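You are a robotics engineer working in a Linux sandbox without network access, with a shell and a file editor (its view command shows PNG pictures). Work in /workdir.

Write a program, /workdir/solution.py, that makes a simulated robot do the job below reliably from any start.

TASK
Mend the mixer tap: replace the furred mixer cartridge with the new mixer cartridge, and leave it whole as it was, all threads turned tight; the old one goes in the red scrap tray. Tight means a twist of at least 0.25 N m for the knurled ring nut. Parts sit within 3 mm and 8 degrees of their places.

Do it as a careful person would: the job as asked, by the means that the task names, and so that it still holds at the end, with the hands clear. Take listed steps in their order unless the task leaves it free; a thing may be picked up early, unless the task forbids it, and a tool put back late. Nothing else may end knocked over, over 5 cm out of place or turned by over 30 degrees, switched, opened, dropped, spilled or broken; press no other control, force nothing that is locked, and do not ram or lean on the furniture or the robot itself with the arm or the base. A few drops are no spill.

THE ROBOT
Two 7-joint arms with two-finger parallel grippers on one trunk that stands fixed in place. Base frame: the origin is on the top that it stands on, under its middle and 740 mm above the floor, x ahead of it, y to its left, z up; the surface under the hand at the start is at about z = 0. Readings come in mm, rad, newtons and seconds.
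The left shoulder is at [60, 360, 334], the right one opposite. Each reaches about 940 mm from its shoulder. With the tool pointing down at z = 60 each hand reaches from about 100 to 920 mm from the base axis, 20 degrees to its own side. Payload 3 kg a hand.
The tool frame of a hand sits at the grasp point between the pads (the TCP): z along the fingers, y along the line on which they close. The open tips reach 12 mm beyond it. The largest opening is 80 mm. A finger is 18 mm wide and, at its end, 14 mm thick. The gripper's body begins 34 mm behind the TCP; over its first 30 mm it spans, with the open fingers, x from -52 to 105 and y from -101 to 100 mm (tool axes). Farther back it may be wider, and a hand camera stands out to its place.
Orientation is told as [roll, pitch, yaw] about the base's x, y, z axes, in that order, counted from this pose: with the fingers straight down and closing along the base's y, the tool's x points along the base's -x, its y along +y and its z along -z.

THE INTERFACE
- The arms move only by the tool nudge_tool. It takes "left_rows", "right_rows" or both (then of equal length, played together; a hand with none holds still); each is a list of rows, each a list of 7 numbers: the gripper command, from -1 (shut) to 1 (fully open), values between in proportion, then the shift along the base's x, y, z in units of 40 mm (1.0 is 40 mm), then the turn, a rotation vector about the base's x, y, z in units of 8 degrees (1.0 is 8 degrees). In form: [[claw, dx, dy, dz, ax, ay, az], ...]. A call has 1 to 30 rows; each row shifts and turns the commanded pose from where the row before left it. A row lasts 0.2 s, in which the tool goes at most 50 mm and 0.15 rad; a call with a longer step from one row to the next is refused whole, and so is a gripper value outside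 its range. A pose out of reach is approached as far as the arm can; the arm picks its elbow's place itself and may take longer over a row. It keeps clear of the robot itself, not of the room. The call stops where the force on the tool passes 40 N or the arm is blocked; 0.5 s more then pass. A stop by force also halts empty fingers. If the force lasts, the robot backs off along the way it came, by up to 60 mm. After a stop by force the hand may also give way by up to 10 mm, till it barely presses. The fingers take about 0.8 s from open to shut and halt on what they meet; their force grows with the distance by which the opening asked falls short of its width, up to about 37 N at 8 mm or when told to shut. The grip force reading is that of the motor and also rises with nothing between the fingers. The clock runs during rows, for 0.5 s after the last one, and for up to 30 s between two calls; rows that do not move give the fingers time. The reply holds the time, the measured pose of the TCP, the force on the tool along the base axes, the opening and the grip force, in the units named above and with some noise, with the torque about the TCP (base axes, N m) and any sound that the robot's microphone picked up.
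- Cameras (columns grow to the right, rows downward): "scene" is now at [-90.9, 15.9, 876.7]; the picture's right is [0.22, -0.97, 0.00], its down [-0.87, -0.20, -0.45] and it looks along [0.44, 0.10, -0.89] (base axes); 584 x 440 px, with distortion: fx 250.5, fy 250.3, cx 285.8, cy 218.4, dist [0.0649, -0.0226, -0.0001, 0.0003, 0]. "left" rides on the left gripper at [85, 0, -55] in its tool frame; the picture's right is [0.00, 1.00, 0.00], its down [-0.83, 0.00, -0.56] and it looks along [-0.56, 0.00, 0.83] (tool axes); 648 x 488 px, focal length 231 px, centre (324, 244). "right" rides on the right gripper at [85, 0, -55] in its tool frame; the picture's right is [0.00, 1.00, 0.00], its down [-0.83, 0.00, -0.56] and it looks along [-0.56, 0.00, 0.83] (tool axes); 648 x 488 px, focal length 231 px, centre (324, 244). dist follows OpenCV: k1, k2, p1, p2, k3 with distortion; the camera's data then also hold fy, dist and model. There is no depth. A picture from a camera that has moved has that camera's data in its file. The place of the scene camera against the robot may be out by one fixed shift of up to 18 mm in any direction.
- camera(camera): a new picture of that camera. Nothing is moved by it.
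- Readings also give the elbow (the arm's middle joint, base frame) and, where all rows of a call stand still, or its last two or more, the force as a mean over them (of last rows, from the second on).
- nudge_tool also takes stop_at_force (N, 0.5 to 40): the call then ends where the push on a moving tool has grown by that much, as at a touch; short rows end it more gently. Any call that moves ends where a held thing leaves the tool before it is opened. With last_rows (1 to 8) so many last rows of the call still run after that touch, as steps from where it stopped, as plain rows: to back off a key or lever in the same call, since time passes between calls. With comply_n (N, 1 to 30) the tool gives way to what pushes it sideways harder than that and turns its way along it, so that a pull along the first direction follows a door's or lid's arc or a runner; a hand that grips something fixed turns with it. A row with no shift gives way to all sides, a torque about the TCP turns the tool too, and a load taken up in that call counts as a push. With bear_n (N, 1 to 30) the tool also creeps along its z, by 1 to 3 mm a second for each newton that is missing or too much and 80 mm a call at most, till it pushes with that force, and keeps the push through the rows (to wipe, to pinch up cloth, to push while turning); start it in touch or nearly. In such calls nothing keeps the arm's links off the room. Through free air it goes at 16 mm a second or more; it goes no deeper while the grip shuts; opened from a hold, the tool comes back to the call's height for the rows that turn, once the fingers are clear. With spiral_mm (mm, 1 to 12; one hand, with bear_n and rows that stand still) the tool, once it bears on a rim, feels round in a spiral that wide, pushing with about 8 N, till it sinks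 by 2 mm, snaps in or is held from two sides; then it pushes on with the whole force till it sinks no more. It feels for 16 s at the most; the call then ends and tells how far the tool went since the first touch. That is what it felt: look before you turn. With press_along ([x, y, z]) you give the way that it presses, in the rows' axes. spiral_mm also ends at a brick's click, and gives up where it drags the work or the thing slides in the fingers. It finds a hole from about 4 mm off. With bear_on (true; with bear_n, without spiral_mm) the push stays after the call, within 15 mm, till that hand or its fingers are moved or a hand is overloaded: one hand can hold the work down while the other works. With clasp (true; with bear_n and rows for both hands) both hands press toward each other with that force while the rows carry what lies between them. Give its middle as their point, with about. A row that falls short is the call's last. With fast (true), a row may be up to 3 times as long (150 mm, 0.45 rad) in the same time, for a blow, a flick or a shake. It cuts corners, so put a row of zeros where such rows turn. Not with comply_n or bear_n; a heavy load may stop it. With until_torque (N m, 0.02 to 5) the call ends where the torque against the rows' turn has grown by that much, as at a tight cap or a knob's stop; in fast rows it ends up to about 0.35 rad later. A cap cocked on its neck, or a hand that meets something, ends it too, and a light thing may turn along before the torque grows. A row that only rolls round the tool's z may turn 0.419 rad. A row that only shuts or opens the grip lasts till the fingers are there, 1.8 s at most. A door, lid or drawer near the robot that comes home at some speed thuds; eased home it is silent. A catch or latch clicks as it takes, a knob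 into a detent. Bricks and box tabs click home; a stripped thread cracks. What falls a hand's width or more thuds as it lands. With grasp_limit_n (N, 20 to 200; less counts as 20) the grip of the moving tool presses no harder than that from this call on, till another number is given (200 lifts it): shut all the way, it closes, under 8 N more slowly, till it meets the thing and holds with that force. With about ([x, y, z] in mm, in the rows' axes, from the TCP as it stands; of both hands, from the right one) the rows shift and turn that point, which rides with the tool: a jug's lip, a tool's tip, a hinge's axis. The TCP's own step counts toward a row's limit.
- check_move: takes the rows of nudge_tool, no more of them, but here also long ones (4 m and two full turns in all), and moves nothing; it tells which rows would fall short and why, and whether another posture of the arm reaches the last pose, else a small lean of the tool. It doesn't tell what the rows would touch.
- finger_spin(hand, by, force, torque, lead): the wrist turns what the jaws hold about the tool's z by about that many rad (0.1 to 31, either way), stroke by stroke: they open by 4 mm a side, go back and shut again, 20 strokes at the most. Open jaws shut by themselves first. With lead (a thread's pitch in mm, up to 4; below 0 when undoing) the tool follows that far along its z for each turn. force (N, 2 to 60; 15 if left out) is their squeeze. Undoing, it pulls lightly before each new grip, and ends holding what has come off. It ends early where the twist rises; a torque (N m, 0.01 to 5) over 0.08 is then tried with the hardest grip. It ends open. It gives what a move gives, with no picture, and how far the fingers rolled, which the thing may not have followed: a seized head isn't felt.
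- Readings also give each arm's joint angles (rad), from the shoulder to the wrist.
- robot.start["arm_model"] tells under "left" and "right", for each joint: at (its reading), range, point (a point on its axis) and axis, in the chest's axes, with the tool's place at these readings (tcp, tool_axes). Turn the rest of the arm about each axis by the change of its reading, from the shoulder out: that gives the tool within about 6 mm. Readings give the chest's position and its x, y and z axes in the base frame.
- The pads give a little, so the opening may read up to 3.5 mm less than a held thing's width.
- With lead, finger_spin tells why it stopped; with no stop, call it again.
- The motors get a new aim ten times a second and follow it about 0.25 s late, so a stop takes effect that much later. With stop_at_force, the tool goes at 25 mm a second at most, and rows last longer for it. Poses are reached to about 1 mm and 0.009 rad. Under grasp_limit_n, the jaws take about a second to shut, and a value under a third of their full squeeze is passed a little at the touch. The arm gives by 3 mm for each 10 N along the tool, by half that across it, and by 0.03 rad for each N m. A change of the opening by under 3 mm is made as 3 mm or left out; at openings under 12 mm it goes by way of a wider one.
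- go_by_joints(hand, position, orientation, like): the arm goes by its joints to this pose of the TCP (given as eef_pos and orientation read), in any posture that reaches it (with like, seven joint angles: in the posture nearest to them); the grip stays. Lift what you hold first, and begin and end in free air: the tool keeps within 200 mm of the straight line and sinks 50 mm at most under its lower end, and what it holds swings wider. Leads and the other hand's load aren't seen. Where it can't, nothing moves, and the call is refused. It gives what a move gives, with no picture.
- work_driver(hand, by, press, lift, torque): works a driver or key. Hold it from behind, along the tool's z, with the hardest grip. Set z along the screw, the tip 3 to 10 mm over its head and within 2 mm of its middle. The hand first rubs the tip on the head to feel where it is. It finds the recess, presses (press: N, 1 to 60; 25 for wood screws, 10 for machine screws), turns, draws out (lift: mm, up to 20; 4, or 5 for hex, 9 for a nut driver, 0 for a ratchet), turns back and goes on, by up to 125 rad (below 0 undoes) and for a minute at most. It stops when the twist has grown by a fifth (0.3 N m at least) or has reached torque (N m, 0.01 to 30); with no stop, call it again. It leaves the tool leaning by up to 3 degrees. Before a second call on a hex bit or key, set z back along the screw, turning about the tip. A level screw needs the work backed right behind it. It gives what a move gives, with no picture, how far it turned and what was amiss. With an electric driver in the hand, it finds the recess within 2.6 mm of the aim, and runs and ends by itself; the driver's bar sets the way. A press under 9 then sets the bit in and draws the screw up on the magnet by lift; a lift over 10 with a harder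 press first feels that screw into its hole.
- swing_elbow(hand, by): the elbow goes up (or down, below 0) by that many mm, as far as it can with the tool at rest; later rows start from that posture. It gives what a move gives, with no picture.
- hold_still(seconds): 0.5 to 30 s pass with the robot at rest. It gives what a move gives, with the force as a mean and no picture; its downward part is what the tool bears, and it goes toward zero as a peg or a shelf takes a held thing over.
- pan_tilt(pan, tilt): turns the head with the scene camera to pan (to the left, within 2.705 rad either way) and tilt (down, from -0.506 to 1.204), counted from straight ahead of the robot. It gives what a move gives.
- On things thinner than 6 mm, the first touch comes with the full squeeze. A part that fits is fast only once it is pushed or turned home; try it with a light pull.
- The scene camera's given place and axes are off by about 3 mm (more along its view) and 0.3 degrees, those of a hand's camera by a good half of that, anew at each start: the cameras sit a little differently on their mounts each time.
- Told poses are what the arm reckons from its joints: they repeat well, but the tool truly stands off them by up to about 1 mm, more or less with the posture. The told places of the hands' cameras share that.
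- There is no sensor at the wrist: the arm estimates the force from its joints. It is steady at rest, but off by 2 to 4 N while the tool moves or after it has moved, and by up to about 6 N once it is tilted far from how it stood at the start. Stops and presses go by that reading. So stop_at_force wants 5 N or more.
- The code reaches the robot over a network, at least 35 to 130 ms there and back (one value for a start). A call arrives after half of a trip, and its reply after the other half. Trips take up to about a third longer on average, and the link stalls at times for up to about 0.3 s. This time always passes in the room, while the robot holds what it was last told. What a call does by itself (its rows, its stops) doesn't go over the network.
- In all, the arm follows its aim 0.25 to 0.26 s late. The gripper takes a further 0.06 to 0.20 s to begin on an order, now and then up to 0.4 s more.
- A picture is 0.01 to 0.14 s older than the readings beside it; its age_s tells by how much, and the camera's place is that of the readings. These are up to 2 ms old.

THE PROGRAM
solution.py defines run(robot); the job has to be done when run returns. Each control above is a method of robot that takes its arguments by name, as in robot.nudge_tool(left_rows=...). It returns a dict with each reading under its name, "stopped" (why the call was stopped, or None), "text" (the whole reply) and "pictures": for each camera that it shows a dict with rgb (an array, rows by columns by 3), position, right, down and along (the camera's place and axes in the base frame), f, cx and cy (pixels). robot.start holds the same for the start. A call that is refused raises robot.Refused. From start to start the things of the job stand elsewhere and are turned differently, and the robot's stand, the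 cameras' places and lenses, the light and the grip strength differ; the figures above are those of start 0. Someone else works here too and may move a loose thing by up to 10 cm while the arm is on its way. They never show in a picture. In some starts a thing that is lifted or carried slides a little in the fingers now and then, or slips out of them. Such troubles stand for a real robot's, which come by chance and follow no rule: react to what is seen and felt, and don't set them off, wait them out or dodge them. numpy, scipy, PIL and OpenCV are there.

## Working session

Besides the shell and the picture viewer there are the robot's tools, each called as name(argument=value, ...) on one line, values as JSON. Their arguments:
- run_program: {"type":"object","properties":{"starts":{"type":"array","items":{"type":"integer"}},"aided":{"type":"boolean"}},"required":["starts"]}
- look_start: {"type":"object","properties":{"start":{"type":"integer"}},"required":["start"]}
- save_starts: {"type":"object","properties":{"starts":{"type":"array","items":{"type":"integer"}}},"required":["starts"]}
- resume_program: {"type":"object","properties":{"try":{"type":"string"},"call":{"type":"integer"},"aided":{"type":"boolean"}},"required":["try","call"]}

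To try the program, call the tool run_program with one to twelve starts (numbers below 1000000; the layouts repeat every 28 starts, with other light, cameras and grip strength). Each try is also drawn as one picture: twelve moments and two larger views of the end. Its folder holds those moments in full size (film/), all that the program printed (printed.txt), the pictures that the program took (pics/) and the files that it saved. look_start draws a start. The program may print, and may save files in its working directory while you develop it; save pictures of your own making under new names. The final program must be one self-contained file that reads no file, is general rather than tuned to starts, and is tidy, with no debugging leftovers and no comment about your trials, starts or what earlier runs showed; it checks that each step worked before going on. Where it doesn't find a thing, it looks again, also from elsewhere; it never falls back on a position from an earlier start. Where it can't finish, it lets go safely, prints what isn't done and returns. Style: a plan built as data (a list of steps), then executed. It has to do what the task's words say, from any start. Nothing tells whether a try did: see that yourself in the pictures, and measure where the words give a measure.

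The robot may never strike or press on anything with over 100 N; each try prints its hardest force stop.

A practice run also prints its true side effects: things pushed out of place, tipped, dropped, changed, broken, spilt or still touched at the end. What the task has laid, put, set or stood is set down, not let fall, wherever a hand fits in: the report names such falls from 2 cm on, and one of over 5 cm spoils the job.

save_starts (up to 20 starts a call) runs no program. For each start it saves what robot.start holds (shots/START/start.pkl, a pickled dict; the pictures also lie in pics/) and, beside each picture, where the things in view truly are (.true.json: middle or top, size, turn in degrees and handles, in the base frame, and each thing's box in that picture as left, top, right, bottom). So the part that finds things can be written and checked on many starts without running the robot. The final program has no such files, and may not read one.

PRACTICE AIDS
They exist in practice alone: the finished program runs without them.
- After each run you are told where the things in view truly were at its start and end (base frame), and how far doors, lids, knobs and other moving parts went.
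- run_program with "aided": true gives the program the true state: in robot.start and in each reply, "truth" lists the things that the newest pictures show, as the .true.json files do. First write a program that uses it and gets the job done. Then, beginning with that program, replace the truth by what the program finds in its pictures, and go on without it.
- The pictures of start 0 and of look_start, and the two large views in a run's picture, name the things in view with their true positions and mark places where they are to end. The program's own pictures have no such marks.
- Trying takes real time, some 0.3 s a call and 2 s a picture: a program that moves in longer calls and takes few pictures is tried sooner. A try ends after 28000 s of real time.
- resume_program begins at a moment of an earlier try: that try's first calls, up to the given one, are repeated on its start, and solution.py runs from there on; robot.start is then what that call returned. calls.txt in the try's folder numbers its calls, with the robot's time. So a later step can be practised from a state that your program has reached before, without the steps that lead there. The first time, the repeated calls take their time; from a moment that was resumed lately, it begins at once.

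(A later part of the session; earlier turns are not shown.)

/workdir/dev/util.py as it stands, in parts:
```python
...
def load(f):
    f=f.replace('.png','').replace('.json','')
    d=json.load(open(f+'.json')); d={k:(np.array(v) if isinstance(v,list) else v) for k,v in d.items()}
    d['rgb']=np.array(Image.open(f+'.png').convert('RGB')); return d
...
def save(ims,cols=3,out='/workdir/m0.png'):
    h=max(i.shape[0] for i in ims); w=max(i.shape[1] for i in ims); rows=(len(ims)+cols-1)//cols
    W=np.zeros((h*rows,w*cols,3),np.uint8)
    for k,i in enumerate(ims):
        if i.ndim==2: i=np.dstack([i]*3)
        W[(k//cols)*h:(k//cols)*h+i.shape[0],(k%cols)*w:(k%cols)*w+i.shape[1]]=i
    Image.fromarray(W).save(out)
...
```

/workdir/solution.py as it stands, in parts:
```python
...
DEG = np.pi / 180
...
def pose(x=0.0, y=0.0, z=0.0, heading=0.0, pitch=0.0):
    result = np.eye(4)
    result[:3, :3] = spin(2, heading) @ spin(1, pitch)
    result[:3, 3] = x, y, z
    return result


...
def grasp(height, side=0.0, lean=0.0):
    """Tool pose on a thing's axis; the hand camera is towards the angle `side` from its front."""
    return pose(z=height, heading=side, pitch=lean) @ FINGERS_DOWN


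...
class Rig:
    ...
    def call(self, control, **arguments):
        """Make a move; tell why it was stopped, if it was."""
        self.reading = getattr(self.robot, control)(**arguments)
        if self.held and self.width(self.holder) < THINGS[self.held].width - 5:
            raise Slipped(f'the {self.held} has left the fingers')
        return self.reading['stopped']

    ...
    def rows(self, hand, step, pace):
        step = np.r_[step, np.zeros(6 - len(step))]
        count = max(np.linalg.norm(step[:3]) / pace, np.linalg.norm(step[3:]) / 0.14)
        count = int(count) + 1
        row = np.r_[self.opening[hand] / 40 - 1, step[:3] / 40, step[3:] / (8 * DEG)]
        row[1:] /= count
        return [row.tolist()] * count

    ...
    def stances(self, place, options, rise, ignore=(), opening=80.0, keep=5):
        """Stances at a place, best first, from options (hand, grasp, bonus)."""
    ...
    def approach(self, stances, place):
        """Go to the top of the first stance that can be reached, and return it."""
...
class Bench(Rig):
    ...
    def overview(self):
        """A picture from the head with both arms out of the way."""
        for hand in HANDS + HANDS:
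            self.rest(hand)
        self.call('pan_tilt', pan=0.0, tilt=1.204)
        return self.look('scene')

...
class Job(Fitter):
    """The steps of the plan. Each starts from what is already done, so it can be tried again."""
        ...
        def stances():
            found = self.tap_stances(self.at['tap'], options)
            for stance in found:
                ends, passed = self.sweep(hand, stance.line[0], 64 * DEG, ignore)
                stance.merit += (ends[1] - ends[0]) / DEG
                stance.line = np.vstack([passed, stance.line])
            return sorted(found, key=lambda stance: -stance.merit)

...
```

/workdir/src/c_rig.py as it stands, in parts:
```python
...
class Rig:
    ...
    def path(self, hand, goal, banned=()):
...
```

```bash
cd /workdir && cat src/e_job.py
```

```text
# ------------------------------------------------------------------------------- handling

HOVER = 215.0  # the tool's height over the tap
RISE = 110.0  # how far the tool goes straight up from the table
STACK = ('old cartridge', 'nut', 'shroud', 'ring', 'lever')
LEANS = (0, -15, 15, -30, 30)
TRAY_SPOTS = [pose(x, y, 4, heading) for heading in np.arange(8) * np.pi / 4
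              for x, y in ((0, 0), (25, 25), (25, -25), (-25, 25), (-25, -25))]
PITCH, THREAD_LENGTH = 1.5, 4.8
TURNING_HEIGHT = 122.5  # the fingers have the nut and the palm is clear of the stem
TIGHT = 0.42  # N m


def grasps(name, hands=HANDS, leans=LEANS):
    """The ways to take a part, as options for a stance."""
    part = THINGS[name]
    return [(hand, grasp(part.grip_height + abs(lean) / 8, side * DEG, lean * DEG), -abs(lean))
            for hand in hands for side in part.sides for lean in leans]


def open_width(name):
    return min(80.0, THINGS[name].width + 24)


def at_spots(spots, hand, hold):
    """Options for a stance that bring a part, held so, to one of several spots."""
    return [(hand, spot @ hold, -np.linalg.norm(spot[:2, 3]) / 2) for spot in spots]


class Fitter(Bench):
    """Taking parts and putting them down or on."""

    def __init__(self, robot):
        super().__init__(robot)
        self.hand = None  # the hand that works on the tap

    def seat(self, name):
        """Where a part belongs on the tap: those with a square hole follow the stem."""
        place = self.at['tap'] @ pose(z=THINGS[name].seat)
        if name in ('ring', 'lever'):
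            place[:3, :3] = spin(2, heading_of(self.at[self.mounted[0]]))
        return place

    def tap_stances(self, place, options, opening=80.0, keep=5):
        options = [option for option in options if option[0] == (self.hand or option[0])]
        rise = HOVER - (place @ options[0][1])[2, 3] if options else 0
        return self.stances(place, options, rise, ('tap', *self.mounted), opening, keep)

    def part_stances(self, name, place, options, keep=5):
        """Stances for a part at a place on the table or on the tap."""
        if place[2, 3] > 60:
            return self.tap_stances(place, options, open_width(name), keep)
        return self.stances(place, options, RISE, (name, 'scrap tray'), open_width(name), keep)

    def hover(self, name, place, stances):
        """Get over a thing and measure it, again if it has been moved; both are given as functions."""
        for _ in range(4):
            stance = self.approach(stances(), place())
            view = self.look(stance.hand)
            if self.held:
                self.sight_held(view)
            if self.sight(name, [view]) < 20:
                return stance, view
        raise Failure(f'the {name} does not stay in place')

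    def line_up(self, hand, name, target, clear):
        """Bring the tool exactly over a target, given as a function, after a last look at a thing."""
        self.move(hand, raised(target(), max(clear, self.tool(hand)[2, 3] - target()[2, 3])))
        if self.feel(hand, target()[2, 3] + clear, 9) > 3:
            raise Failure(f'something is in the way over the {name}')
        view = self.look(hand)
        if self.held:
            self.sight_held(view)
        if self.sight(name, [view], 0) > 6:
            raise Failure(f'the {name} has been moved')
        self.move(hand, raised(target(), clear), 0.4)

    def rise(self, hand, height):
        self.move(hand, raised(self.tool(hand), max(0, height - self.tool(hand)[2, 3])), 4)

    def shut_on(self, hand, name):
        self.grip(hand, 0)
        if abs(self.width(hand) - THINGS[name].width) > 2.5:
            raise Failure(f'the fingers have missed the {name}')

    def hold(self, hand, name):
        self.held, self.holder = name, hand
        self.in_hand = np.linalg.inv(self.tool(hand)) @ self.at.pop(name)
        self.in_hand[1, 3] = 0
        if 'cartridge' in name:  # the fingers square the stem up
            self.in_hand = self.in_hand @ pose(heading=wrap(
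                np.arctan2(self.in_hand[1, 1], self.in_hand[1, 0]), np.pi / 2))
        if name in self.mounted:
            self.mounted.remove(name)

    def let_go(self, place):
        name, self.held = self.held, None
        self.at[name] = place
        self.grip(self.holder, open_width(name))

    def pick_up(self, name, options):
        """Come down on a part, grip it and draw it straight up."""
        part, guide = THINGS[name], 'tap' if name in self.mounted else name
        stance, _ = self.hover(guide, lambda: self.at[name],
                               lambda: self.part_stances(name, self.at[name], options))
        hand = stance.hand
        self.opening[hand] = open_width(name)
        self.line_up(hand, guide, lambda: self.at[name] @ stance.hold, part.top - part.grip_height + 20)
        if self.feel(hand, (self.at[name] @ stance.hold)[2, 3], 9) > 2.5:
            raise Failure(f'the fingers do not get down beside the {name}')
        self.shut_on(hand, name)
        self.hold(hand, name)
        top = self.tool(hand)[2, 3] + stance.rise
        if self.step(hand, (0, 0, 40 if guide == 'tap' else 15), 4):
            raise Failure(f'the {name} does not come away')
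        self.rise(hand, top)

    def carried_to(self, spots):
        """Options for a stance that bring the held part to one of several spots."""
        return at_spots(spots, self.holder, np.linalg.inv(self.in_hand))

    def set_down(self, place):
        """Lower the held part, with the hand over its place, till it stands; let go and rise."""
        hand, top = self.holder, self.tool(self.holder)[2, 3]
        target = place @ np.linalg.inv(self.in_hand)
        self.move(hand, raised(target, 45))
        if abs(self.feel(hand, target[2, 3] - 7) - 12) > 11:
            raise Failure(f'the {self.held} does not come to stand where it should')
        self.let_go(place)
        self.rise(hand, top)

    def free_spots(self, also):
        """Places on the bare table for the held part, best first, each with its stance."""
        name, points = self.held, CELLS[::2, ::2].reshape(-1, 3)
        scrap = placed(self.at['scrap tray'], [column(45, 85)])
        gap = block_gap(self.blocks() + scrap, points[:, None] + (0, 0, 15), np.zeros(1))
        room = np.minimum(self.cells(self.bare, points), gap)
        cost = np.linalg.norm(points - self.at['tap'][:3, 3], axis=1) / 10 - np.minimum(room, 75)
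        balls, tried, found = np.array(THINGS[name].balls), room < 45, []
        for k in np.argsort(cost):
            if len(found) == 6:
                break
            if tried[k]:
                continue
            tried |= np.linalg.norm(points - points[k], axis=1) < 35
            place = pose(*points[k])
            spots = [spot for spot in (pose(heading=n * 30 * DEG) for n in range(12)) if (
                self.cells(self.bare, carry(place @ spot, balls[:, :3])) > balls[:, 3] + 15).all()]
            for stance in self.stances(place, self.carried_to(spots), RISE, (), open_width(name), 3):
                if also(place @ stance.hold @ self.in_hand):
                    found.append((cost[k] - stance.merit, place, stance))
                    break
        return [item[1:] for item in sorted(found, key=lambda item: item[0])]

    def park(self, also=lambda place: True):
        """Stand the held part on a bare spot of the table."""
        for place, stance in self.free_spots(also):
            self.approach([stance], place)
            place = place @ pose(heading=heading_of(stance.hold @ self.in_hand))
            view = self.look(self.holder)
            self.sight_held(view)
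            around = carry(place, np.concatenate([circle(r, 0, 24) for r in (10, 25, 40)]))
            seen = view.in_sight(around, placed(self.tool(self.holder), [
                block(ball[:3], (0, 0, 0), ball[3]) for ball in self.load(self.holder)]))
            if (view.has('no table', around[seen]) > 0.5).sum() < 12:
                return self.set_down(place)
        raise Failure(f'there is no room on the table for the {self.held}')

    def fetch(self, name, goal, spots=(np.eye(4),)):
        """Get a part into a hold in which it can go to its goal, by way of the table if need be."""
        if self.held and self.part_stances(name, goal, self.carried_to(spots), 1):
            return
        fitting = []

        def fits(place):
            return self.part_stances(name, place, fitting, 1)

        for leans in (LEANS[:1], LEANS[1:])[:1 + ('cartridge' in name)]:
            fitting += [(hand, hold, bonus + stance.merit / 2) for hand, hold, bonus in
                        grasps(name, HANDS, leans)
                        for stance in self.part_stances(name, goal, at_spots(spots, hand, hold), 1)]
            if not self.held and any(stance.merit > 0 for stance in fits(self.at[name])):
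                break
        if not fitting:
            raise Failure(f'no arm can bring the {name} where it belongs')
        if not self.held and not fits(self.at[name]):
            self.pick_up(name, grasps(name))
        if self.held:
            self.park(fits)
        self.pick_up(name, fitting)

    def press(self, hand, force):
        """Push down till the force is reached, giving way to what pushes sideways."""
        for _ in range(25):
            felt = self.force(hand)
            if felt[2] >= force:
                return
            self.step(hand, (*np.clip(0.1 * felt[:2], -0.8, 0.8), -np.clip((force - felt[2]) / 5, 0.6, 1.5)))

    def height_held(self):
        return (self.tool(self.holder) @ self.in_hand)[2, 3]

    def wriggle(self, hand):
        """Turn a part that rests on a rim to and fro, till it sinks."""
        self.press(hand, 7)
        resting = self.height_held()
        for turn in [2] * 4 + [-4] * 2 + [-2] * 4 + [4] * 2:
            self.step(hand, (0, 0, 0, 0, 0, turn * DEG))
            if self.height_held() < resting - 0.8:
                return

    def spiral(self, hand):
        """Let a part that rests on a rim feel round for the way in."""
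        self.step(hand, np.zeros(3), bear_n=9, spiral_mm=3)

    def put_on(self, name, home):
        """Bring the held part over the tap, lower it on and push it down to a height."""
        part, hand = THINGS[name], self.holder
        _, view = self.hover('tap', lambda: self.seat(name), lambda: self.part_stances(
            name, self.seat(name), self.carried_to([np.eye(4)])))
        if name in ('ring', 'lever'):
            self.sight_stem(view)
        self.line_up(hand, 'tap', lambda: self.seat(name) @ np.linalg.inv(self.in_hand),
                     part.mouth - part.seat + 5)
        bottom = self.tool(hand)[2, 3] - self.height_held() + home - 3
        self.feel(hand, bottom)
        for coax in (self.wriggle, self.spiral, self.wriggle):
            if self.height_held() > home + 4:
                coax(hand)
                self.feel(hand, bottom)
        if self.height_held() < home + 6:
            self.press(hand, part.push)
        if self.height_held() > home + 3:
            raise Failure(f'the {name} does not go on')

    def check_on_tap(self, name, home):
        """Look whether a part sits on the tap at the height that it should."""
        self.rise(self.hand, HOVER - 25)
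        view = self.look(self.hand)
        self.sight('tap', [view], 0)
        seen, _, quality = fit_edges([view], THINGS[name].edges, self.at[name], (0, 0, 5, 0, 0, 0.1))
        self.rise(self.hand, HOVER)
        if quality < LEAST_FIT or abs(seen[2, 3] - home) > 3:
            raise Failure(f'the {name} does not sit in its place')


# ----------------------------------------------------------------------------------- steps

class Job(Fitter):
    """The steps of the plan. Each starts from what is already done, so it can be tried again."""

    def survey(self):
        if not self.at:
            up = self.rows('left', (0, 0, 200), 25)
            self.call('nudge_tool', left_rows=up, right_rows=up)
        view = self.overview()
        self.map_table(view)
        missing = [name for name in ('tap', 'scrap tray', 'new cartridge', 'leaflet')
                   if not self.spot(name, view)]
        self.scene = view, {name: place for name, place in self.at.items()}
        for view in self.lookouts() if missing else ():
            missing = [name for name in missing if not self.spot(name, view)]
            if not missing:
                break
        for name in set(missing) - {'leaflet'}:
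            raise Lost(name)
        self.mounted = list(STACK)
        self.at.update({name: self.at['tap'] @ pose(z=THINGS[name].seat) for name in STACK})

    def measure_tap(self):
        """Choose the hand for the tap, and gauge its camera on the tap's plate."""
        lever = THINGS['lever']
        stance, _ = self.hover('tap', lambda: self.at['tap'], lambda: self.tap_stances(
            self.at['tap'], [(hand, grasp(TURNING_HEIGHT, side * DEG), 0)
                             for hand in HANDS for side in range(0, 360, 20)]))
        hand = stance.hand
        views = self.look_round(hand)
        # The plate is square; only the lever tells where the tap stands on it.
        places = [self.at['tap'] @ pose(10, heading=k * np.pi / 2) @ pose(-10) for k in range(4)]
        fits = [fit_edges(views, lever.edges, raised(place, lever.seat), (2, 2, 2, 0, 0.05, 0.1))[2]
                for place in places]
        self.put_at('tap', places[np.argmax(fits)])
        self.move(hand, raised(self.tool(hand), 70))
        views += self.look_round(hand)
        place, correction, quality = fit_edges(
            views, THINGS['tap'].edges, self.at['tap'], (5, 5, 0, 0, 0, 0.1), (7, 4, 2, 1.5), 'green',
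            MOUNT_PLAY)
        if quality < LEAST_FIT or max(fits) < LEAST_FIT:
            raise Failure('the tap could not be measured')
        self.put_at('tap', place)
        self.hand, self.mounts[hand] = hand, self.mounts[hand] @ correction
        self.gauge_head()

    def lay_aside(self, name):
        if name in self.mounted:
            self.unscrew() if name == 'nut' else self.pick_up(name, grasps(name, leans=(0,)))
        if self.held:
            self.park()

    def scrap(self, name):
        tray = 'scrap tray'
        self.fetch(name, self.at[tray], TRAY_SPOTS)
        stance, _ = self.hover(tray, lambda: self.at[tray], lambda: self.part_stances(
            name, self.at[tray], self.carried_to(TRAY_SPOTS)))
        self.set_down(self.at[tray] @ stance.hold @ self.in_hand)

    def install(self, name):
        home = THINGS[name].seat + THREAD_LENGTH * (name == 'nut')
        self.fetch(name, self.seat(name))
        self.put_on(name, home)
        self.let_go(raised(self.seat(name), home - THINGS[name].seat))
        self.mounted.append(name)
        self.check_on_tap(name, home)

    def strokes(self, direction):
        """Get the open fingers round the nut, at the start of a stroke; tell how long strokes may be."""
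        hand, nut, ignore = self.hand, THINGS['nut'], ('tap', *self.mounted)
        options = [(hand, grasp(TURNING_HEIGHT, side * DEG), 0) for side in range(0, 360, 15)]

        def stances():
            found = self.tap_stances(self.at['tap'], options)
            for stance in found:
                ends, passed = self.sweep(hand, stance.line[0], 64 * DEG, ignore)
                stance.merit += (ends[1] - ends[0]) / DEG
                stance.line = np.vstack([passed, stance.line])
            return sorted(found, key=lambda stance: -stance.merit)

        stance, _ = self.hover('tap', lambda: self.at['tap'], stances)
        self.opening[hand] = nut.width + 18
        self.line_up(hand, 'tap', lambda: self.at['tap'] @ stance.hold, 22)
        if self.feel(hand, TURNING_HEIGHT, 9) > 2.5:
            raise Failure('the fingers do not get down beside the nut')
        ends = self.sweep(hand, self.joints(hand), 64 * DEG, ignore, self.joints(OTHER[hand]))[0]
        if ends[1] - ends[0] < 30 * DEG:
            raise Failure('there is no room to turn the nut')
        for _ in range(4):
            self.move(hand, self.at['tap'] @ pose(heading=ends[direction < 0]) @ stance.hold, 0.5)
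            self.shut_on(hand, 'nut')
            yield ends[1] - ends[0]
            self.grip(hand, nut.width + 18)
        self.move(hand, self.at['tap'] @ stance.hold)
        self.rise(hand, HOVER)

    def turn_nut(self, angle, **options):
        return self.step(self.hand, (0, 0, PITCH * angle / (2 * np.pi), 0, 0, angle), **options)

    def unscrew(self):
        hand, turned = self.hand, 0.0
        while turned < 12 * np.pi:
            for stroke in self.strokes(1):
                if self.turn_nut(stroke):
                    raise Failure('the nut does not turn')
                turned += stroke
                height = min(self.at['nut'][2, 3] + PITCH * stroke / (2 * np.pi),
                             THINGS['nut'].seat + THREAD_LENGTH)
                self.at['nut'] = self.at['tap'] @ pose(z=height)
                if height > THINGS['nut'].seat + THREAD_LENGTH - 1:
                    in_hand = np.linalg.inv(self.tool(hand)) @ self.at['nut']
                    if self.feel(hand, self.tool(hand)[2, 3] + 10, 8) < 3:
                        self.at['nut'] = self.tool(hand) @ in_hand
                        self.hold(hand, 'nut')
                        self.step(hand, (0, 0, 35), 4)
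                        return self.rise(hand, HOVER)
        raise Failure('the nut does not come off')

    def tighten(self):
        hand, turned = self.hand, 0.0
        while turned < 10 * np.pi:
            for stroke in self.strokes(-1):
                self.call('hold_still', seconds=0.5)
                slack, start = self.twist(hand), self.tool(hand)
                if self.turn_nut(16 * DEG - stroke, until_torque=0.3):
                    for _ in range(13):
                        if self.twist(hand) - slack > TIGHT:
                            break
                        self.turn_nut(-1.2 * DEG)
                    loaded = self.twist(hand)
                    self.grip(hand, THINGS['nut'].width + 18)
                    if loaded - self.twist(hand) > TIGHT - 0.08:
                        self.at['nut'] = self.seat('nut')
                        self.put_at('new cartridge', self.seat('new cartridge') @ pose(heading=-4 * DEG))
                        return self.check_on_tap('nut', THINGS['nut'].seat)
                turned -= difference(start, self.tool(hand))[5]
        raise Failure('the nut does not get tight')

    def withdraw(self):
        for hand in HANDS:
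            self.rest(hand)


PLAN = [
    ('find the things on the table', Job.survey),
    ('measure the tap', Job.measure_tap),
    ('take the lever off', Job.lay_aside, 'lever'),
    ('take the stop ring off', Job.lay_aside, 'ring'),
    ('take the shroud off', Job.lay_aside, 'shroud'),
    ('unscrew the ring nut', Job.lay_aside, 'nut'),
    ('put the furred cartridge in the scrap tray', Job.scrap, 'old cartridge'),
    ('find the lug of the new cartridge', Job.find_lug),
    ('put the new cartridge in', Job.install, 'new cartridge'),
    ('put the ring nut on', Job.install, 'nut'),
    ('tighten the ring nut', Job.tighten),
    ('put the shroud on', Job.install, 'shroud'),
    ('put the stop ring on', Job.install, 'ring'),
    ('put the lever on', Job.install, 'lever'),
    ('take the hands away', Job.withdraw),
]


def run(robot):
    job = Job(robot)
    for number, (words, action, *arguments) in enumerate(PLAN):
        for attempt in range(2):
            try:
                action(job, *arguments)
                break
            except Failure as trouble:
                print(f'Could not {words}: {trouble}.')
                if isinstance(trouble, Slipped) or attempt:
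                    job.held = None
                    job.look(job.holder or 'right')
                    job.rise(job.holder, 200)
                    job.overview()
                    return
```

```bash
cd /workdir && cat dev/z_debug.py dev/ed.py dev/tl.sh dev/lg.sh dev/pv.py dev/util.py dev/mock.py dev/truth.py dev/slides.py; ls runs | tail -40
```

```text
# ======================================================================== development logging
import time as _time, pickle as _pickle, traceback as _tb, sys as _sys
np.set_printoptions(precision=2, suppress=True, linewidth=220)
_log = open('log.txt', 'w')
_S = {'truth': {}, 'n': 0, 'job': None}
_NAMES = {'mixer tap': ('tap', 27.5), 'tap lever': ('lever', 28), 'chrome shroud': ('shroud', 0), 'stop ring': ('ring', 0), 'knurled ring nut': ('nut', 0),
          'new mixer cartridge': ('new cartridge', 1.5), 'furred mixer cartridge': ('old cartridge', 1.5), 'red scrap tray': ('scrap tray', 0), 'leaflet': ('leaflet', 0), 'grey spares tray': ('grey tray', 0)}
def _L(*a): print(*a, file=_log, flush=True)
def _P(p): return f'[{p[0,3]:.1f} {p[1,3]:.1f} {p[2,3]:.1f} h{heading_of(p)/DEG:.1f} t{tilt_of(p)/DEG:.1f}]'
def _vs(name, p):
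    t = _S['truth'].get(name)
    if t is None: return ''
    per = THINGS[name].period
    return f'ERR {name}: {p[0,3]-t[0]:.1f} {p[1,3]-t[1]:.1f} {p[2,3]-t[2]:.1f} {wrap(heading_of(p)-t[3], per)/DEG if per else 0:.1f} tilt {t[4]}'
class _Robot:
    def __init__(s, r): s.r = r; s.start = r.start; s.Refused = r.Refused
    def __getattr__(s, name):
        def f(**k):
            _S['n'] += 1
            try: r = getattr(s.r, name)(**k)
            except s.r.Refused as e:
                _L(f'#{_S["n"]} {name} REFUSED {e}'); raise
            if name == 'camera':
                _S['truth'] = {}
                for t in r.get('truth', []):
                    if t['name'] in _NAMES:
                        n, off = _NAMES[t['name']]; a = (t['yaw'] - 90) * DEG; c = t.get('centre') or t['top']
                        z = t['foot_top_z'][0] if 'foot_top_z' in t else 0
                        if n == 'lever' and t.get('tilt', 0) < 6: z = c[2] - 18 + 0.5 * t.get('tilt', 0)
                        _S['truth'][n] = (c[0] - off * np.cos(a), c[1] - off * np.sin(a), z, a, t.get('tilt', 0))
                _L(f'#{_S["n"]} PIC {k["camera"]}', ' '.join(f'{n[:5]}({t[0]:.0f},{t[1]:.0f},{t[2]:.0f},h{t[3]/DEG:.0f},t{t[4]})' for n, t in _S['truth'].items()))
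                j = _S['job']
                _S.setdefault('pics', []).append(dict(n=_S['n'], cam=k['camera'], truth=r.get('truth'), at=dict(j.at), held=j.held, in_hand=None if j.in_hand is None else j.in_hand.copy(), mounted=list(j.mounted),
                    mount=j.mounts[k['camera']], q={h: j.joints(h) for h in HANDS}, tool=j.tool(k['camera']) if k['camera'] != 'scene' else None))
                _pickle.dump(_S['pics'], open('pics.pkl', 'wb'))
                return r
            h = k.get('hand') or ('left' if 'left_rows' in k else 'right' if 'right_rows' in k else _S['job'].hand or 'right')
            what = ''
            if h + '_rows' in k:
                R = np.array(k[h + '_rows']); what = f'g{(R[-1,0]+1)*40:.0f} d{R[:,1:4].sum(0)*40} r{R[:,4:].sum(0)*8} n{len(R)} ' + ' '.join(f'{a}={b}' for a, b in k.items() if 'rows' not in a)
            heard = [l for l in r['text'].split('\n') if l.startswith('heard')]
            _L(f'#{_S["n"]} {name[:5]} {h[0]} {what} -> t{r["t"]} p{np.array(r[h+"_eef_pos"])} o{np.array(r[h+"_orientation"])/DEG} F{np.array(r[h+"_contact_force"])} M{r[h+"_moment"][2]} w{r[h+"_grip_width"]}',
               f'q{np.array(r[h+"_joint angles"])}' if name == 'go_by_joints' else '', *heard, ('STOP ' + r['stopped'][:260]) if r['stopped'] else '')
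            return r
        return f
def _wrap(cls, name, after=None, before=True):
    old = getattr(cls, name)
    def new(self, *a, **k):
        if before: _L(f'>> {name}', *[x for x in a if isinstance(x, str)])
        t = _time.process_time(); r = old(self, *a, **k)
        if after: _L('   ', name, after(self, r, *a), f'{_time.process_time()-t:.1f}s')
        return r
    setattr(cls, name, new)
_fit, _search = fit_edges, search
def fit_edges(views, edges, place, *a, **k):
    r = _fit(views, edges, place, *a, **k); _L(f'      fit {_P(place)} -> {_P(r[0])} q{r[2]:.2f}', difference(np.eye(4), r[1]) * (1, 1, 1, 57, 57, 57) if not np.allclose(r[1], np.eye(4)) else ''); return r
def search(*a, **k):
    r = _search(*a, **k); _L(f'      search {_P(r[0])} s{r[1]:.2f}'); return r
_wrap(Bench, 'sight', lambda s, r, n, *a: f'{_P(s.at[n])} moved {r:.1f} {_vs(n, s.at[n])}', False)
_wrap(Bench, 'sight_held', lambda s, r, *a: f'in hand {s.in_hand[:3,3]} {_vs(s.held, s.tool(s.holder) @ s.in_hand)}', False)
_wrap(Bench, 'sight_stem', lambda s, r, *a: 'STEM ' + _vs(s.mounted[0], s.at[s.mounted[0]]), False)
_wrap(Rig, 'approach', lambda s, r, *a: f'{r.hand} side {heading_of(r.hold @ FINGERS_DOWN)/DEG:.0f} lean {tilt_of(r.hold)/DEG:.0f} merit {r.merit:.0f} at {_P(a[1])}', False)
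for _n in ('set_down', 'park', 'put_on', 'pick_up', 'check_on_tap'): _wrap(Fitter, _n)
def _step(words, action):
    def f(job, *a):
        _S['job'] = job; _L('=====', words)
        try: return action(job, *a)
        except Exception as e:
            _L('FAILED', repr(e), [f'{x.name}:{x.lineno}' for x in _tb.extract_tb(e.__traceback__) if x.name not in ('f', 'new')])
            _S['fails'] = _S.get('fails', 0) + 1
            _pickle.dump({k: ({a: b for a, b in v.items() if a not in ('pictures', 'arm_model')} if k == 'reading' else v) for k, v in job.__dict__.items() if k not in ('robot', 'scene')}, open(f'state{_S["fails"]}.pkl', 'wb')); raise
    return f
PLAN[:] = [(w, _step(w, a), *r) for w, a, *r in PLAN]
_run = run
def run(robot): _run(_Robot(robot))
import glob
def sub(f,a,b):
    f=glob.glob(f'/workdir/src/{f}*.py')[0] if '/' not in f else f
    s=open(f).read(); assert s.count(a)==1,(f,a,s.count(a)); open(f,'w').write(s.replace(a,b))
def between(f,a,b,new):
    f=glob.glob(f'/workdir/src/{f}*.py')[0] if '/' not in f else f
    s=open(f).read(); assert s.count(a)==1,(f,a,s.count(a)); i=s.index(a); j=s.index(b,i+1) if b else len(s); open(f,'w').write(s[:i]+new+s[j:])
#!/bin/sh
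# usage: tl.sh run nlines [width]: lines before each failure
grep -v "PIC\|      fit\|      search" runs/$1/log.txt | sed 's/r\[[ 0.-]*\]//; s/stopped in row \([0-9]*\) ([a-z]* hand): the force on the tool changed.*/row\1/; s/nudge //; s/stop_at_force/saf/' | grep -B${2:-8} ${4:+-m$4} "^FAILED" | tr -s ' ' | cut -c1-${3:-170}
#!/bin/sh
# usage: lg.sh file from-pattern nlines
grep -v "PIC\|      fit\|      search" $1 | sed 's/r\[[ 0.-]*\]//; s/stopped in row \([0-9]*\) ([a-z]* hand): the force on the tool changed.*/row\1/' | sed -n "/$2/,\$p" | head -${3:-60} | tr -s ' ' | cut -c1-${4:-200}
"""usage: pv.py run_dir name call_numbers... : crops round a thing with the believed outline."""
import sys; sys.path.insert(0,'/workdir/dev')
from util import *
def records(run):
    P=pickle.load(open(f'{run}/pics.pkl','rb'))
    fs=[f for f in sorted(glob.glob(f'{run}/pics/*.png'),key=lambda f:int(os.path.basename(f).split('_')[0])) if not os.path.basename(f).startswith('000')]
    for p,f in zip(P,fs): p['file']=f
    return P
if __name__=='__main__':
    G=lib(); run=sys.argv[1]; name=sys.argv[2]; P=records(run); ims=[]
    half=int(os.environ.get('H',60)); S=int(os.environ.get('S',4)); out=int(os.environ.get('O',1))
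    for a in sys.argv[3:]:
        p=P[int(a)] if int(a)<0 else [p for p in P if p['n']>=int(a)][0]
        d=load(p['file']); v=G.View(d,p['mount']); T=G.THINGS[name]
        pl=p['tool']@p['in_hand'] if p['held']==name else p['at'][name]
        c=np.clip(v.project(G.carry(pl,np.array([[0,0,getattr(T,'top',20)/2]])))[0].astype(int),half,v.size-half)
        o=c-half; im=cv2.resize(d['rgb'][o[1]:o[1]+2*half,o[0]:o[0]+2*half],None,fx=S,fy=S,interpolation=cv2.INTER_CUBIC)
        if out and T.edges is not None: dots(im,v.outline(T.edges,pl)[1],(255,0,0),S,o,1)
        im=np.ascontiguousarray(im[::-1,::-1]); cv2.putText(im,str(p['n']),(4,16),0,.6,(255,255,0),2); ims.append(im)
    save(ims,int(os.environ.get('C',4)))
import sys,json,glob,pickle,os
import numpy as np, cv2
from PIL import Image
def load(f):
    f=f.replace('.png','').replace('.json','')
    d=json.load(open(f+'.json')); d={k:(np.array(v) if isinstance(v,list) else v) for k,v in d.items()}
    d['rgb']=np.array(Image.open(f+'.png').convert('RGB')); return d
def lib(*parts):
    import types
    m=types.ModuleType('G'); sys.modules['G']=m
    src=''.join(open(f).read() for f in sorted(glob.glob('/workdir/src/*.py')) if not parts or os.path.basename(f)[0] in parts)
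    open('/tmp/G.py','w').write(src); exec(compile(src,'/tmp/G.py','exec'),m.__dict__); return m
def save(ims,cols=3,out='/workdir/m0.png'):
    h=max(i.shape[0] for i in ims); w=max(i.shape[1] for i in ims); rows=(len(ims)+cols-1)//cols
    W=np.zeros((h*rows,w*cols,3),np.uint8)
    for k,i in enumerate(ims):
        if i.ndim==2: i=np.dstack([i]*3)
        W[(k//cols)*h:(k//cols)*h+i.shape[0],(k%cols)*w:(k%cols)*w+i.shape[1]]=i
    Image.fromarray(W).save(out)
def dots(im,px,col,s=1,o=(0,0),r=1):
    for p in np.reshape(px,(-1,2)):
        if np.isfinite(p).all() and abs(p).max()<5000: cv2.circle(im,tuple(int(round(x*16)) for x in ((p-o+.5)*s-.5)),int(r*16),col,-1,cv2.LINE_AA,4)
import pickle, numpy as np
class Mock:
    class Refused(Exception): pass
    def __init__(s,G,start):
        s.G=G; s.start=pickle.load(open(f'/workdir/shots/{start}/start.pkl','rb'))
        s.q={h:np.array(s.start[h+'_joint angles']) for h in G.HANDS}; s.w={h:80. for h in G.HANDS}; s.n=0; s.log=[]
    def read(s):
        G=s.G; r={'t':s.n,'stopped':None,'text':''}; s.n+=1
        for h in G.HANDS:
            T=G.tool_pose(h,s.q[h])
            r[h+'_eef_pos']=T[:3,3]; r[h+'_orientation']=G.Rotation.from_matrix(T[:3,:3]@G.ZERO_ORIENTATION).as_euler('xyz')
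            r[h+'_joint angles']=s.q[h].copy(); r[h+'_grip_width']=s.w[h]; r[h+'_contact_force']=np.zeros(3); r[h+'_moment']=np.zeros(3)
        return r
    def nudge_tool(s,**k):
        for h in s.G.HANDS:
            R=k.get(h+'_rows')
            if R is None: continue
            R=np.array(R); d=R[:,1:].sum(0)*([40]*3+[8*np.pi/180]*3)
            s.q[h]=s.G.follow(h,s.q[h],d)[-1]; s.w[h]=(R[-1,0]+1)*40
        return s.read()
    def go_by_joints(s,hand,position,orientation,like):
        s.log.append((hand,s.q[hand].copy(),np.array(like))); s.q[hand]=np.array(like); return s.read()
    def pan_tilt(s,**k): return s.read()
    def camera(s,**k): return {}
import numpy as np, json, pickle, glob
NAMES={'mixer tap':('tap',27.5),'tap lever':('lever',28),'chrome shroud':('shroud',0),'stop ring':('ring',0),'knurled ring nut':('nut',0),
 'new mixer cartridge':('new cartridge',1.5),'furred mixer cartridge':('old cartridge',1.5),'red scrap tray':('scrap tray',0),'leaflet':('leaflet',0),'grey spares tray':('grey tray',0)}
def poses(things):
    out={}
    for t in things:
        if t['name'] in NAMES:
            n,off=NAMES[t['name']]; a=np.radians(t['yaw']-90); c=t.get('centre') or t['top']
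            z=t['foot_top_z'][0] if 'foot_top_z' in t else 0
            if n=='lever' and t.get('tilt',0)<6: z=c[2]-18
            out[n]=np.array([c[0]-off*np.cos(a),c[1]-off*np.sin(a),z,a,t.get('tilt',0)])
    return out
def start_truth(s):
    s%=28; T=[]
    for c in ('scene','left','right'): T+=json.load(open(f'/workdir/shots/{s}/pics/000_{c}.true.json'))['things']
    T+=pickle.load(open(f'/workdir/data/scene{s}.pkl','rb'))['truth']
    return poses(T)
import sys; sys.path.insert(0,'/workdir/dev')
from util import *; from pv import records; from truth import poses
G=lib('a'); 
for run in sorted(sum([glob.glob('/workdir/runs/'+a+'*') for a in sys.argv[1:]],[])):
    if not os.path.exists(run+'/pics.pkl'): continue
    for p in pickle.load(open(run+'/pics.pkl','rb')):
        if p['held'] and p['cam']!='scene' and p['truth']:
            t=poses(p['truth']).get(p['held'])
            if t is None: continue
            b=p['tool']@p['in_hand']; e=t[:3]-b[:3,3]
            if np.abs(e).max()>3 or t[4]>2: print(os.path.basename(run),p['n'],p['held'],e.round(1),'tilt',t[4])
020_start14
020_start15
020_start16
020_start17
020_start18
021_start19
021_start20
021_start21
021_start22
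021_start23
021_start24
021_start25
021_start26
021_start27
022_start0
022_start9
023_start0
023_start12
023_start20
023_start9
024_start0
024_start1
024_start11
024_start17
024_start2
024_start20
024_start3
024_start4
025_start10
025_start13
025_start14
025_start15
025_start21
025_start22
025_start23
025_start24
025_start25
025_start27
025_start7
025_start8
```

```bash
cd /workdir && ls runs/025_start8 runs/025_start8/pics | head -80; ls runs/*.png 2>/dev/null | tail
```

```text
runs/025_start8:
calls.txt
film
film.png
log.txt
pics
pics.pkl
printed.txt
solution.py
state1.pkl

runs/025_start8/pics:
000_left.json
000_left.png
000_right.json
000_right.png
000_scene.json
000_scene.png
010_scene.json
010_scene.png
017_right.json
017_right.png
019_right.json
019_right.png
022_right.json
022_right.png
024_right.json
024_right.png
028_right.json
028_right.png
030_right.json
030_right.png
032_right.json
032_right.png
035_right.json
035_right.png
037_right.json
037_right.png
050_right.json
050_right.png
060_right.json
060_right.png
063_right.json
063_right.png
076_right.json
076_right.png
086_right.json
086_right.png
088_right.json
088_right.png
102_right.json
102_right.png
111_right.json
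111_right.png
114_right.json
114_right.png
148_right.json
148_right.png
151_right.json
151_right.png
184_right.json
184_right.png
187_right.json
187_right.png
200_right.json
200_right.png
207_scene.json
207_scene.png
```

View /workdir/start0/pics/000_scene.png

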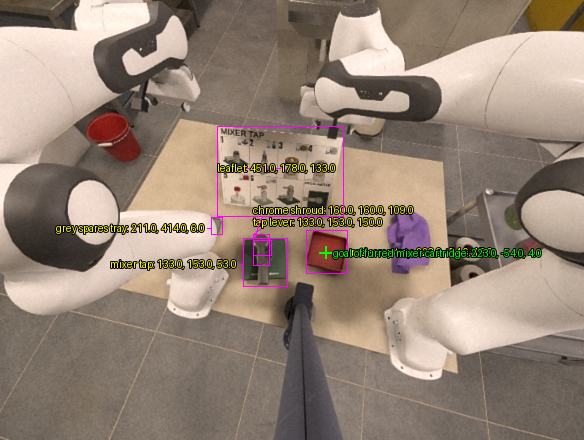

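```bash
cd /workdir && python3 - <<'E'
import sys; sys.path.insert(0,'dev')
from util import *
ims=[]
for r in ['024_start2','024_start3','025_start8','025_start10']:
    fs=sorted(glob.glob(f'runs/{r}/pics/*_scene.png'))
    im=load(fs[-1])['rgb'][20:340,110:480]
    ims.append(cv2.resize(im,None,fx=2,fy=2,interpolation=cv2.INTER_CUBIC))
save(ims,2)
E
for r in 024_start2 024_start3 025_start8 025_start10; do echo == $r; dev/tl.sh $r 5 200 1; done
```

```text
== 024_start2
#261 r g0 d[0. 0. 0.] n1 -> t483.5 p[559.2 -50.1 18.9] o[ -0.23 0.4 150. ] F[0.4 0.3 0.6] M-0.06 w48.4 
#262 r g0 d[ 0. 0. 15.] n4 -> t484.8 p[558.7 -50. 34.2] o[ -0.17 0.29 150. ] F[ 0.5 1.2 -0.4] M-0.12 w48.4 
#263 r g0 d[ 0. 0. 94.7] n5 -> t486.4 p[558.9 -50. 128.5] o[ -0.11 0. 150. ] F[-0.3 -0.3 -1.4] M-0.17 w48.4 
>> put_on nut
#264 go_by r -> t489.0 p[588.5 -39. 242.1] o[ -0.97 0.17 129.2 ] F[0. 0.4 4.4] M-0.07 w0.0 q[ 0.56 0.29 -0.01 1.92 0. 0.91 -1.71] heard: thud STOP stopped (right hand): the held thing left the tool; t
FAILED Slipped('the nut has left the fingers') ['install:1466', 'put_on:1375', 'hover:1214', 'approach:967', 'travel:946', 'glide:929', 'call:764']
== 024_start3
#35 r g0 d[0. 0. 0.] n1 -> t60.7 p[111. 192.2 151.4] o[ -0.17 0. 143.7 ] F[-1.1 0.4 1.3] M0.06 w48.0 
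#36 r g0 d[ 0. 0. 40.] n11 -> t63.4 p[110.3 192.1 190.6] o[ -0.17 0. 143.7 ] F[-1.6 0.3 -1.6] M-0.23 w48.0 
#37 r g0 d[ 0. 0. 24.8] n2 -> t64.4 p[110.3 191.8 215.9] o[ -0.17 0. 143.7 ] F[-1.2 0.8 -1.8] M-0.29 w48.0 
>> park
#38 go_by r -> t70.8 p[211.8 257.4 208.2] o[ -9. -8.48 119.23] F[-1.8 0.7 0.9] M-0.1 w0.0 q[ 0.95 0.35 0.39 2.04 -0.26 0.58 -0.56] heard: thud STOP stopped (right hand): the held thing left the tool; 
FAILED Slipped('the lever has left the fingers') ['lay_aside:1454', 'park:1314', 'approach:967', 'travel:946', 'glide:929', 'call:764']
== 025_start8
#164 r g0 d[ 0. 0. 10.] n3 saf=8 -> t328.7 p[191.4 147.5 131.7] o[ -0.23 -0.11 -117.4 ] F[ 1.6 3.4 -1.1] M0.19 w48.3 
#165 r g0 d[ 0. 0. 35.] n9 -> t331.1 p[191.7 147.9 167. ] o[ -0.23 -0.11 -117.4 ] F[ 1.9 -0.3 -1. ] M0.1 w48.3 
#166 r g0 d[ 0. 0. 48.] n3 -> t332.3 p[191.2 147.3 215. ] o[ -0.23 -0.11 -117.4 ] F[ 1.4 1.7 -2.8] M0.21 w48.3 
>> park
#167 go_by r -> t349.1 p[415.9 55. 327. ] o[ 0.57 2.29 -152.29] F[10.2 -6.8 4.8] M0.03 w10.0 q[ 0.68 -0.01 0.19 2.11 -0.03 1.02 -2.74] heard: thud STOP stopped (right hand): the held thing left the to
FAILED Slipped('the nut has left the fingers') ['lay_aside:1454', 'park:1314', 'approach:967', 'travel:946', 'glide:929', 'call:764']
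== 025_start10
#40 go_by r -> t72.7 p[ 400.2 -109.8 128.7] o[ 0. 0.23 44.81] F[ 4.3 -0.9 -1. ] M-0.02 w47.9 q[ 0.72 0.04 -0.09 2.65 0.01 0.45 -0.15] 
 approach right side -135 lean 0 merit 31 at [400.0 -110.0 0.0 h0.0 t0.0] 0.2s
 sight_held in hand [ 1.13 -0.27 17.68] ERR lever: 0.5 0.2 0.0 -2.4 tilt 2 0.6s
>> set_down
#42 r g0 d[ 0.28 0.5 -66.03] r[0.05 0.1 2.37] n4 -> t74.5 p[ 401. -109.1 72.7] o[ 0.11 0.57 47.1 ] F[ 3.1 -1.3 3.3] M0.08 w24.0 heard: thud STOP stopped in row 4 (right hand): the held thing left the 
FAILED Slipped('the lever has left the fingers') ['lay_aside:1454', 'park:1322', 'set_down:1282', 'move:808', 'step:797', 'call:764']
```

View /workdir/m0.png

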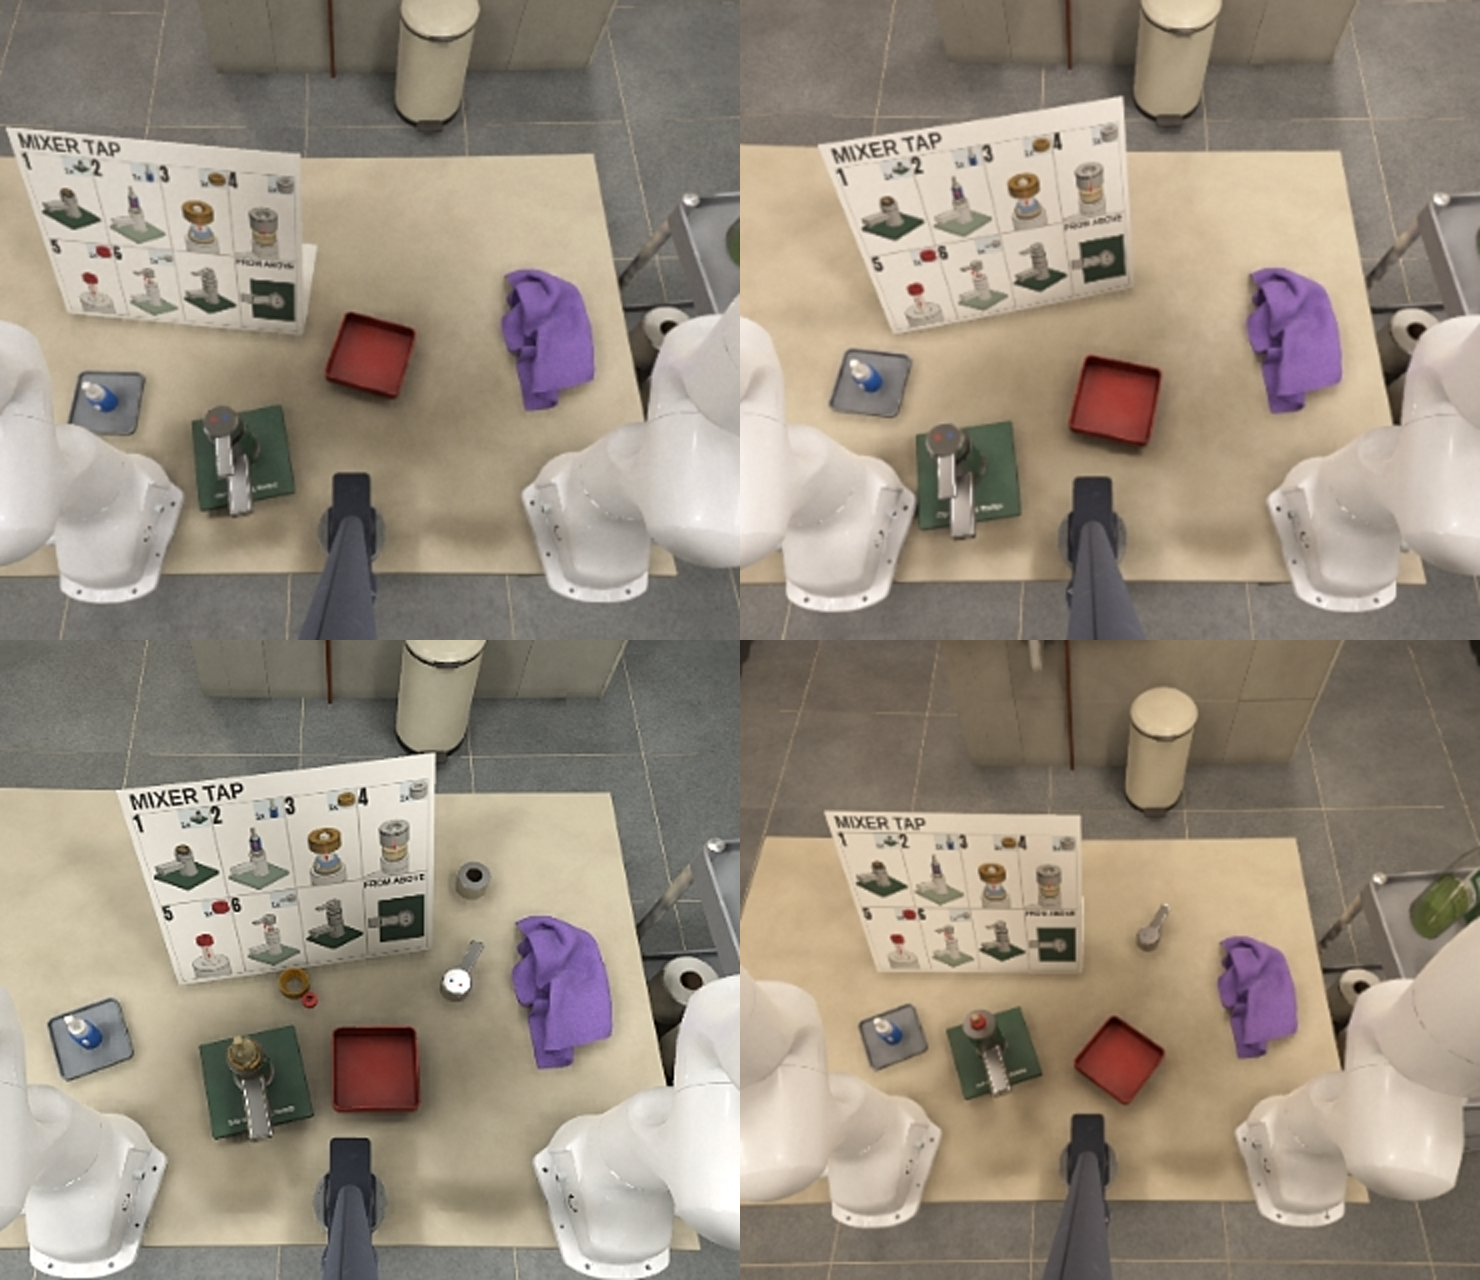

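```bash
cd /workdir && for r in 024_start0 025_start7 025_start15 025_start23; do echo == $r; dev/tl.sh $r 6 190 1; done; cat > dev/x.sh <<'E'
#!/bin/sh
# usage: x.sh script.py : library + logging + a dev run()
cd /workdir; cat src/*.py dev/z_debug.py $1 > solution.py; python3 -m py_compile solution.py
E
chmod +x dev/x.sh
cat > dev/p1.py <<'E'

def run(robot):
    job = Job(robot)
    up = job.rows('left', (0, 0, 200), 25)
    job.call('nudge_tool', left_rows=up, right_rows=up)
    job.overview()
    job.at['scrap tray'] = pose(300, -100)
    place = pose(260, 330, 4)
    st = job.approach(job.stances(place, [('right', grasp(67, s * DEG), 0) for s in range(0, 360, 30)], 110), place)
    for d in ([0, 0, -110], [-150, 0, -110]):
        r = robot.check_move(right_rows=job.rows('right', d, 20))
        print({k: v for k, v in r.items() if 'right' not in k and 'left' not in k})
E
dev/x.sh dev/p1.py
```

```text
== 024_start0
#225 go_by r -> t416.9 p[ 789.5 -237.8 499.4] o[-13.24 9.51 84.57] F[-0.7 -0.9 -0.2] M0.02 w33.6 q[-0.17 0.75 0.9 0.77 -0.84 1.68 -1.11] 
#226 go_by r -> t419.7 p[461.2 391.8 355.4] o[-22.69 -6.3 150. ] F[ 0.7 0.2 -0.9] M0.14 w33.6 q[ 0.66 1.24 1.39 0.66 -1.23 1.32 -1.28] 
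#227 go_by r -> t420.9 p[210.3 413.3 181.8] o[ -0.11 -14.9 179.91] F[ 1.3 -0.2 -0.1] M-0.05 w33.6 q[ 0.93 1.4 1.32 0.67 -1.01 1.54 -1.57] 
 approach right side 180 lean 15 merit -43 at [210.6 413.5 4.0 h179.9 t0.0] 1.5s
 sight [211.9 413.4 4.0 h-177.8 t0.0] moved 1.3 ERR new cartridge: 0.4 -0.6 0.0 1.2 tilt 0 0.8s
#229 r g34 d[ 0. 0. -76.92] n20 saf=9 -> t425.5 p[211.4 412.9 141.3] o[ -0.11 -14.9 179.91] F[0.4 0.6 0.3] M-0.03 w33.6 
FAILED Failure('something is in the way over the new cartridge') ['install:1465', 'fetch:1346', 'pick_up:1264', 'line_up:1226']
== 025_start7
 sight [257.5 404.4 4.0 h-170.6 t0.0] moved 0.8 ERR new cartridge: 0.1 -0.9 0.0 -1.6 tilt 0 0.6s
#208 r g34 d[ 0. 0. -77.92] n20 saf=9 -> t407.6 p[257.6 405.1 104.5] o[ -0.11 -14.9 101.18] F[1.7 1.6 0.3] M0.29 w33.5 
 sight [257.9 404.4 4.0 h-172.2 t0.0] moved 0.8 ERR new cartridge: 0.4 -0.9 0.0 -3.2 tilt 0 0.1s
#210 r g34 d[ 0.18 -0.41 0.23] r[ 0.05 0.08 -3.32] n1 -> t408.6 p[258.1 405.3 105.8] o[ -0.11 -15.01 97.8 ] F[ 0. 1.1 -0.8] M0.24 w33.5 
#211 r g34 d[-0.12 -0.53 -0.55] r[-0.02 0.06 0.04] n1 -> t409.4 p[258. 404.1 104.7] o[ -0.11 -14.9 97.92] F[0.7 1.4 0.5] M0.07 w33.5 
#212 r g34 d[ 0. 0. -31.82] n8 saf=9 -> t410.4 p[257.8 404.1 101.3] o[ -0.11 -14.9 97.92] F[1. 2.2 0.2] M0.18 w33.5 
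FAILED Failure('the fingers do not get down beside the new cartridge') ['install:1465', 'fetch:1346', 'pick_up:1266']
== 025_start15
#220 go_by l -> t414.5 p[-138. 526.4 763.4] o[-0.17 0. 94.42] F[0.2 1.9 0.6] M-0.07 w79.9 q[-2.33 -0.45 -0.05 1.3 -0.03 2.3 -0.75] 
#221 go_by r -> t416.1 p[300.8 409.9 188.4] o[ 13.58 -34.61 71.96] F[-0.2 -0.5 -1. ] M-0.02 w33.6 q[ 0.94 0.81 0.39 1.53 0.09 0.27 -0.27] 
#222 go_by r -> t417.2 p[245.3 411.7 184.4] o[ 0.11 -29.91 89.32] F[-0.2 0.1 -0.3] M-0.18 w33.6 q[ 1.16 0.75 0.21 1.55 0.01 0.35 -0.29] 
 approach right side 90 lean 30 merit -46 at [245.1 412.2 4.0 h179.3 t0.0] 2.0s
 sight [246.4 412.0 4.0 h-179.4 t0.0] moved 1.3 ERR new cartridge: -0.1 -1.0 0.0 -0.4 tilt 0 0.6s
#224 r g34 d[ 0. 0. -77.65] n20 saf=9 -> t421.9 p[245.4 411.7 128.4] o[ 0.17 -29.91 89.21] F[ 0.5 0.2 -0.6] M-0.04 w33.6 
FAILED Failure('something is in the way over the new cartridge') ['install:1465', 'fetch:1346', 'pick_up:1264', 'line_up:1226']
== 025_start23
#37 go_by r -> t78.4 p[219.6 310.1 128.5] o[ 0.11 -0.11 -154.99] F[ 0.7 0.5 -3.2] M0.03 w47.6 q[ 1.3 0.67 0.05 1.64 -0.04 0.84 -2.22] 
 approach right side 25 lean 0 merit 6 at [220.0 310.0 0.0 h0.0 t0.0] 0.3s
 sight_held in hand [ 1.28 -0.28 17.04] ERR lever: 1.6 0.8 0.5 1.0 tilt 2 0.5s
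>> set_down
#39 r g0 d[ -0.36 -0.49 -66.46] r[-0.04 0.09 -0.59] n4 -> t80.4 p[219.1 310.1 63.2] o[ 0.11 -0.23 -155.5 ] F[ 0.2 0.3 -3.3] M0.01 w47.6 
#40 r g0 d[ 0. 0. -53.16] n14 saf=7.0 -> t82.0 p[219.4 310. 48. ] o[ 0.11 -0.23 -155.5 ] F[ 0.2 0.2 -2.2] M0.09 w47.6 
FAILED Failure('the lever does not come to stand where it should') ['lay_aside:1454', 'park:1322', 'set_down:1284']
```

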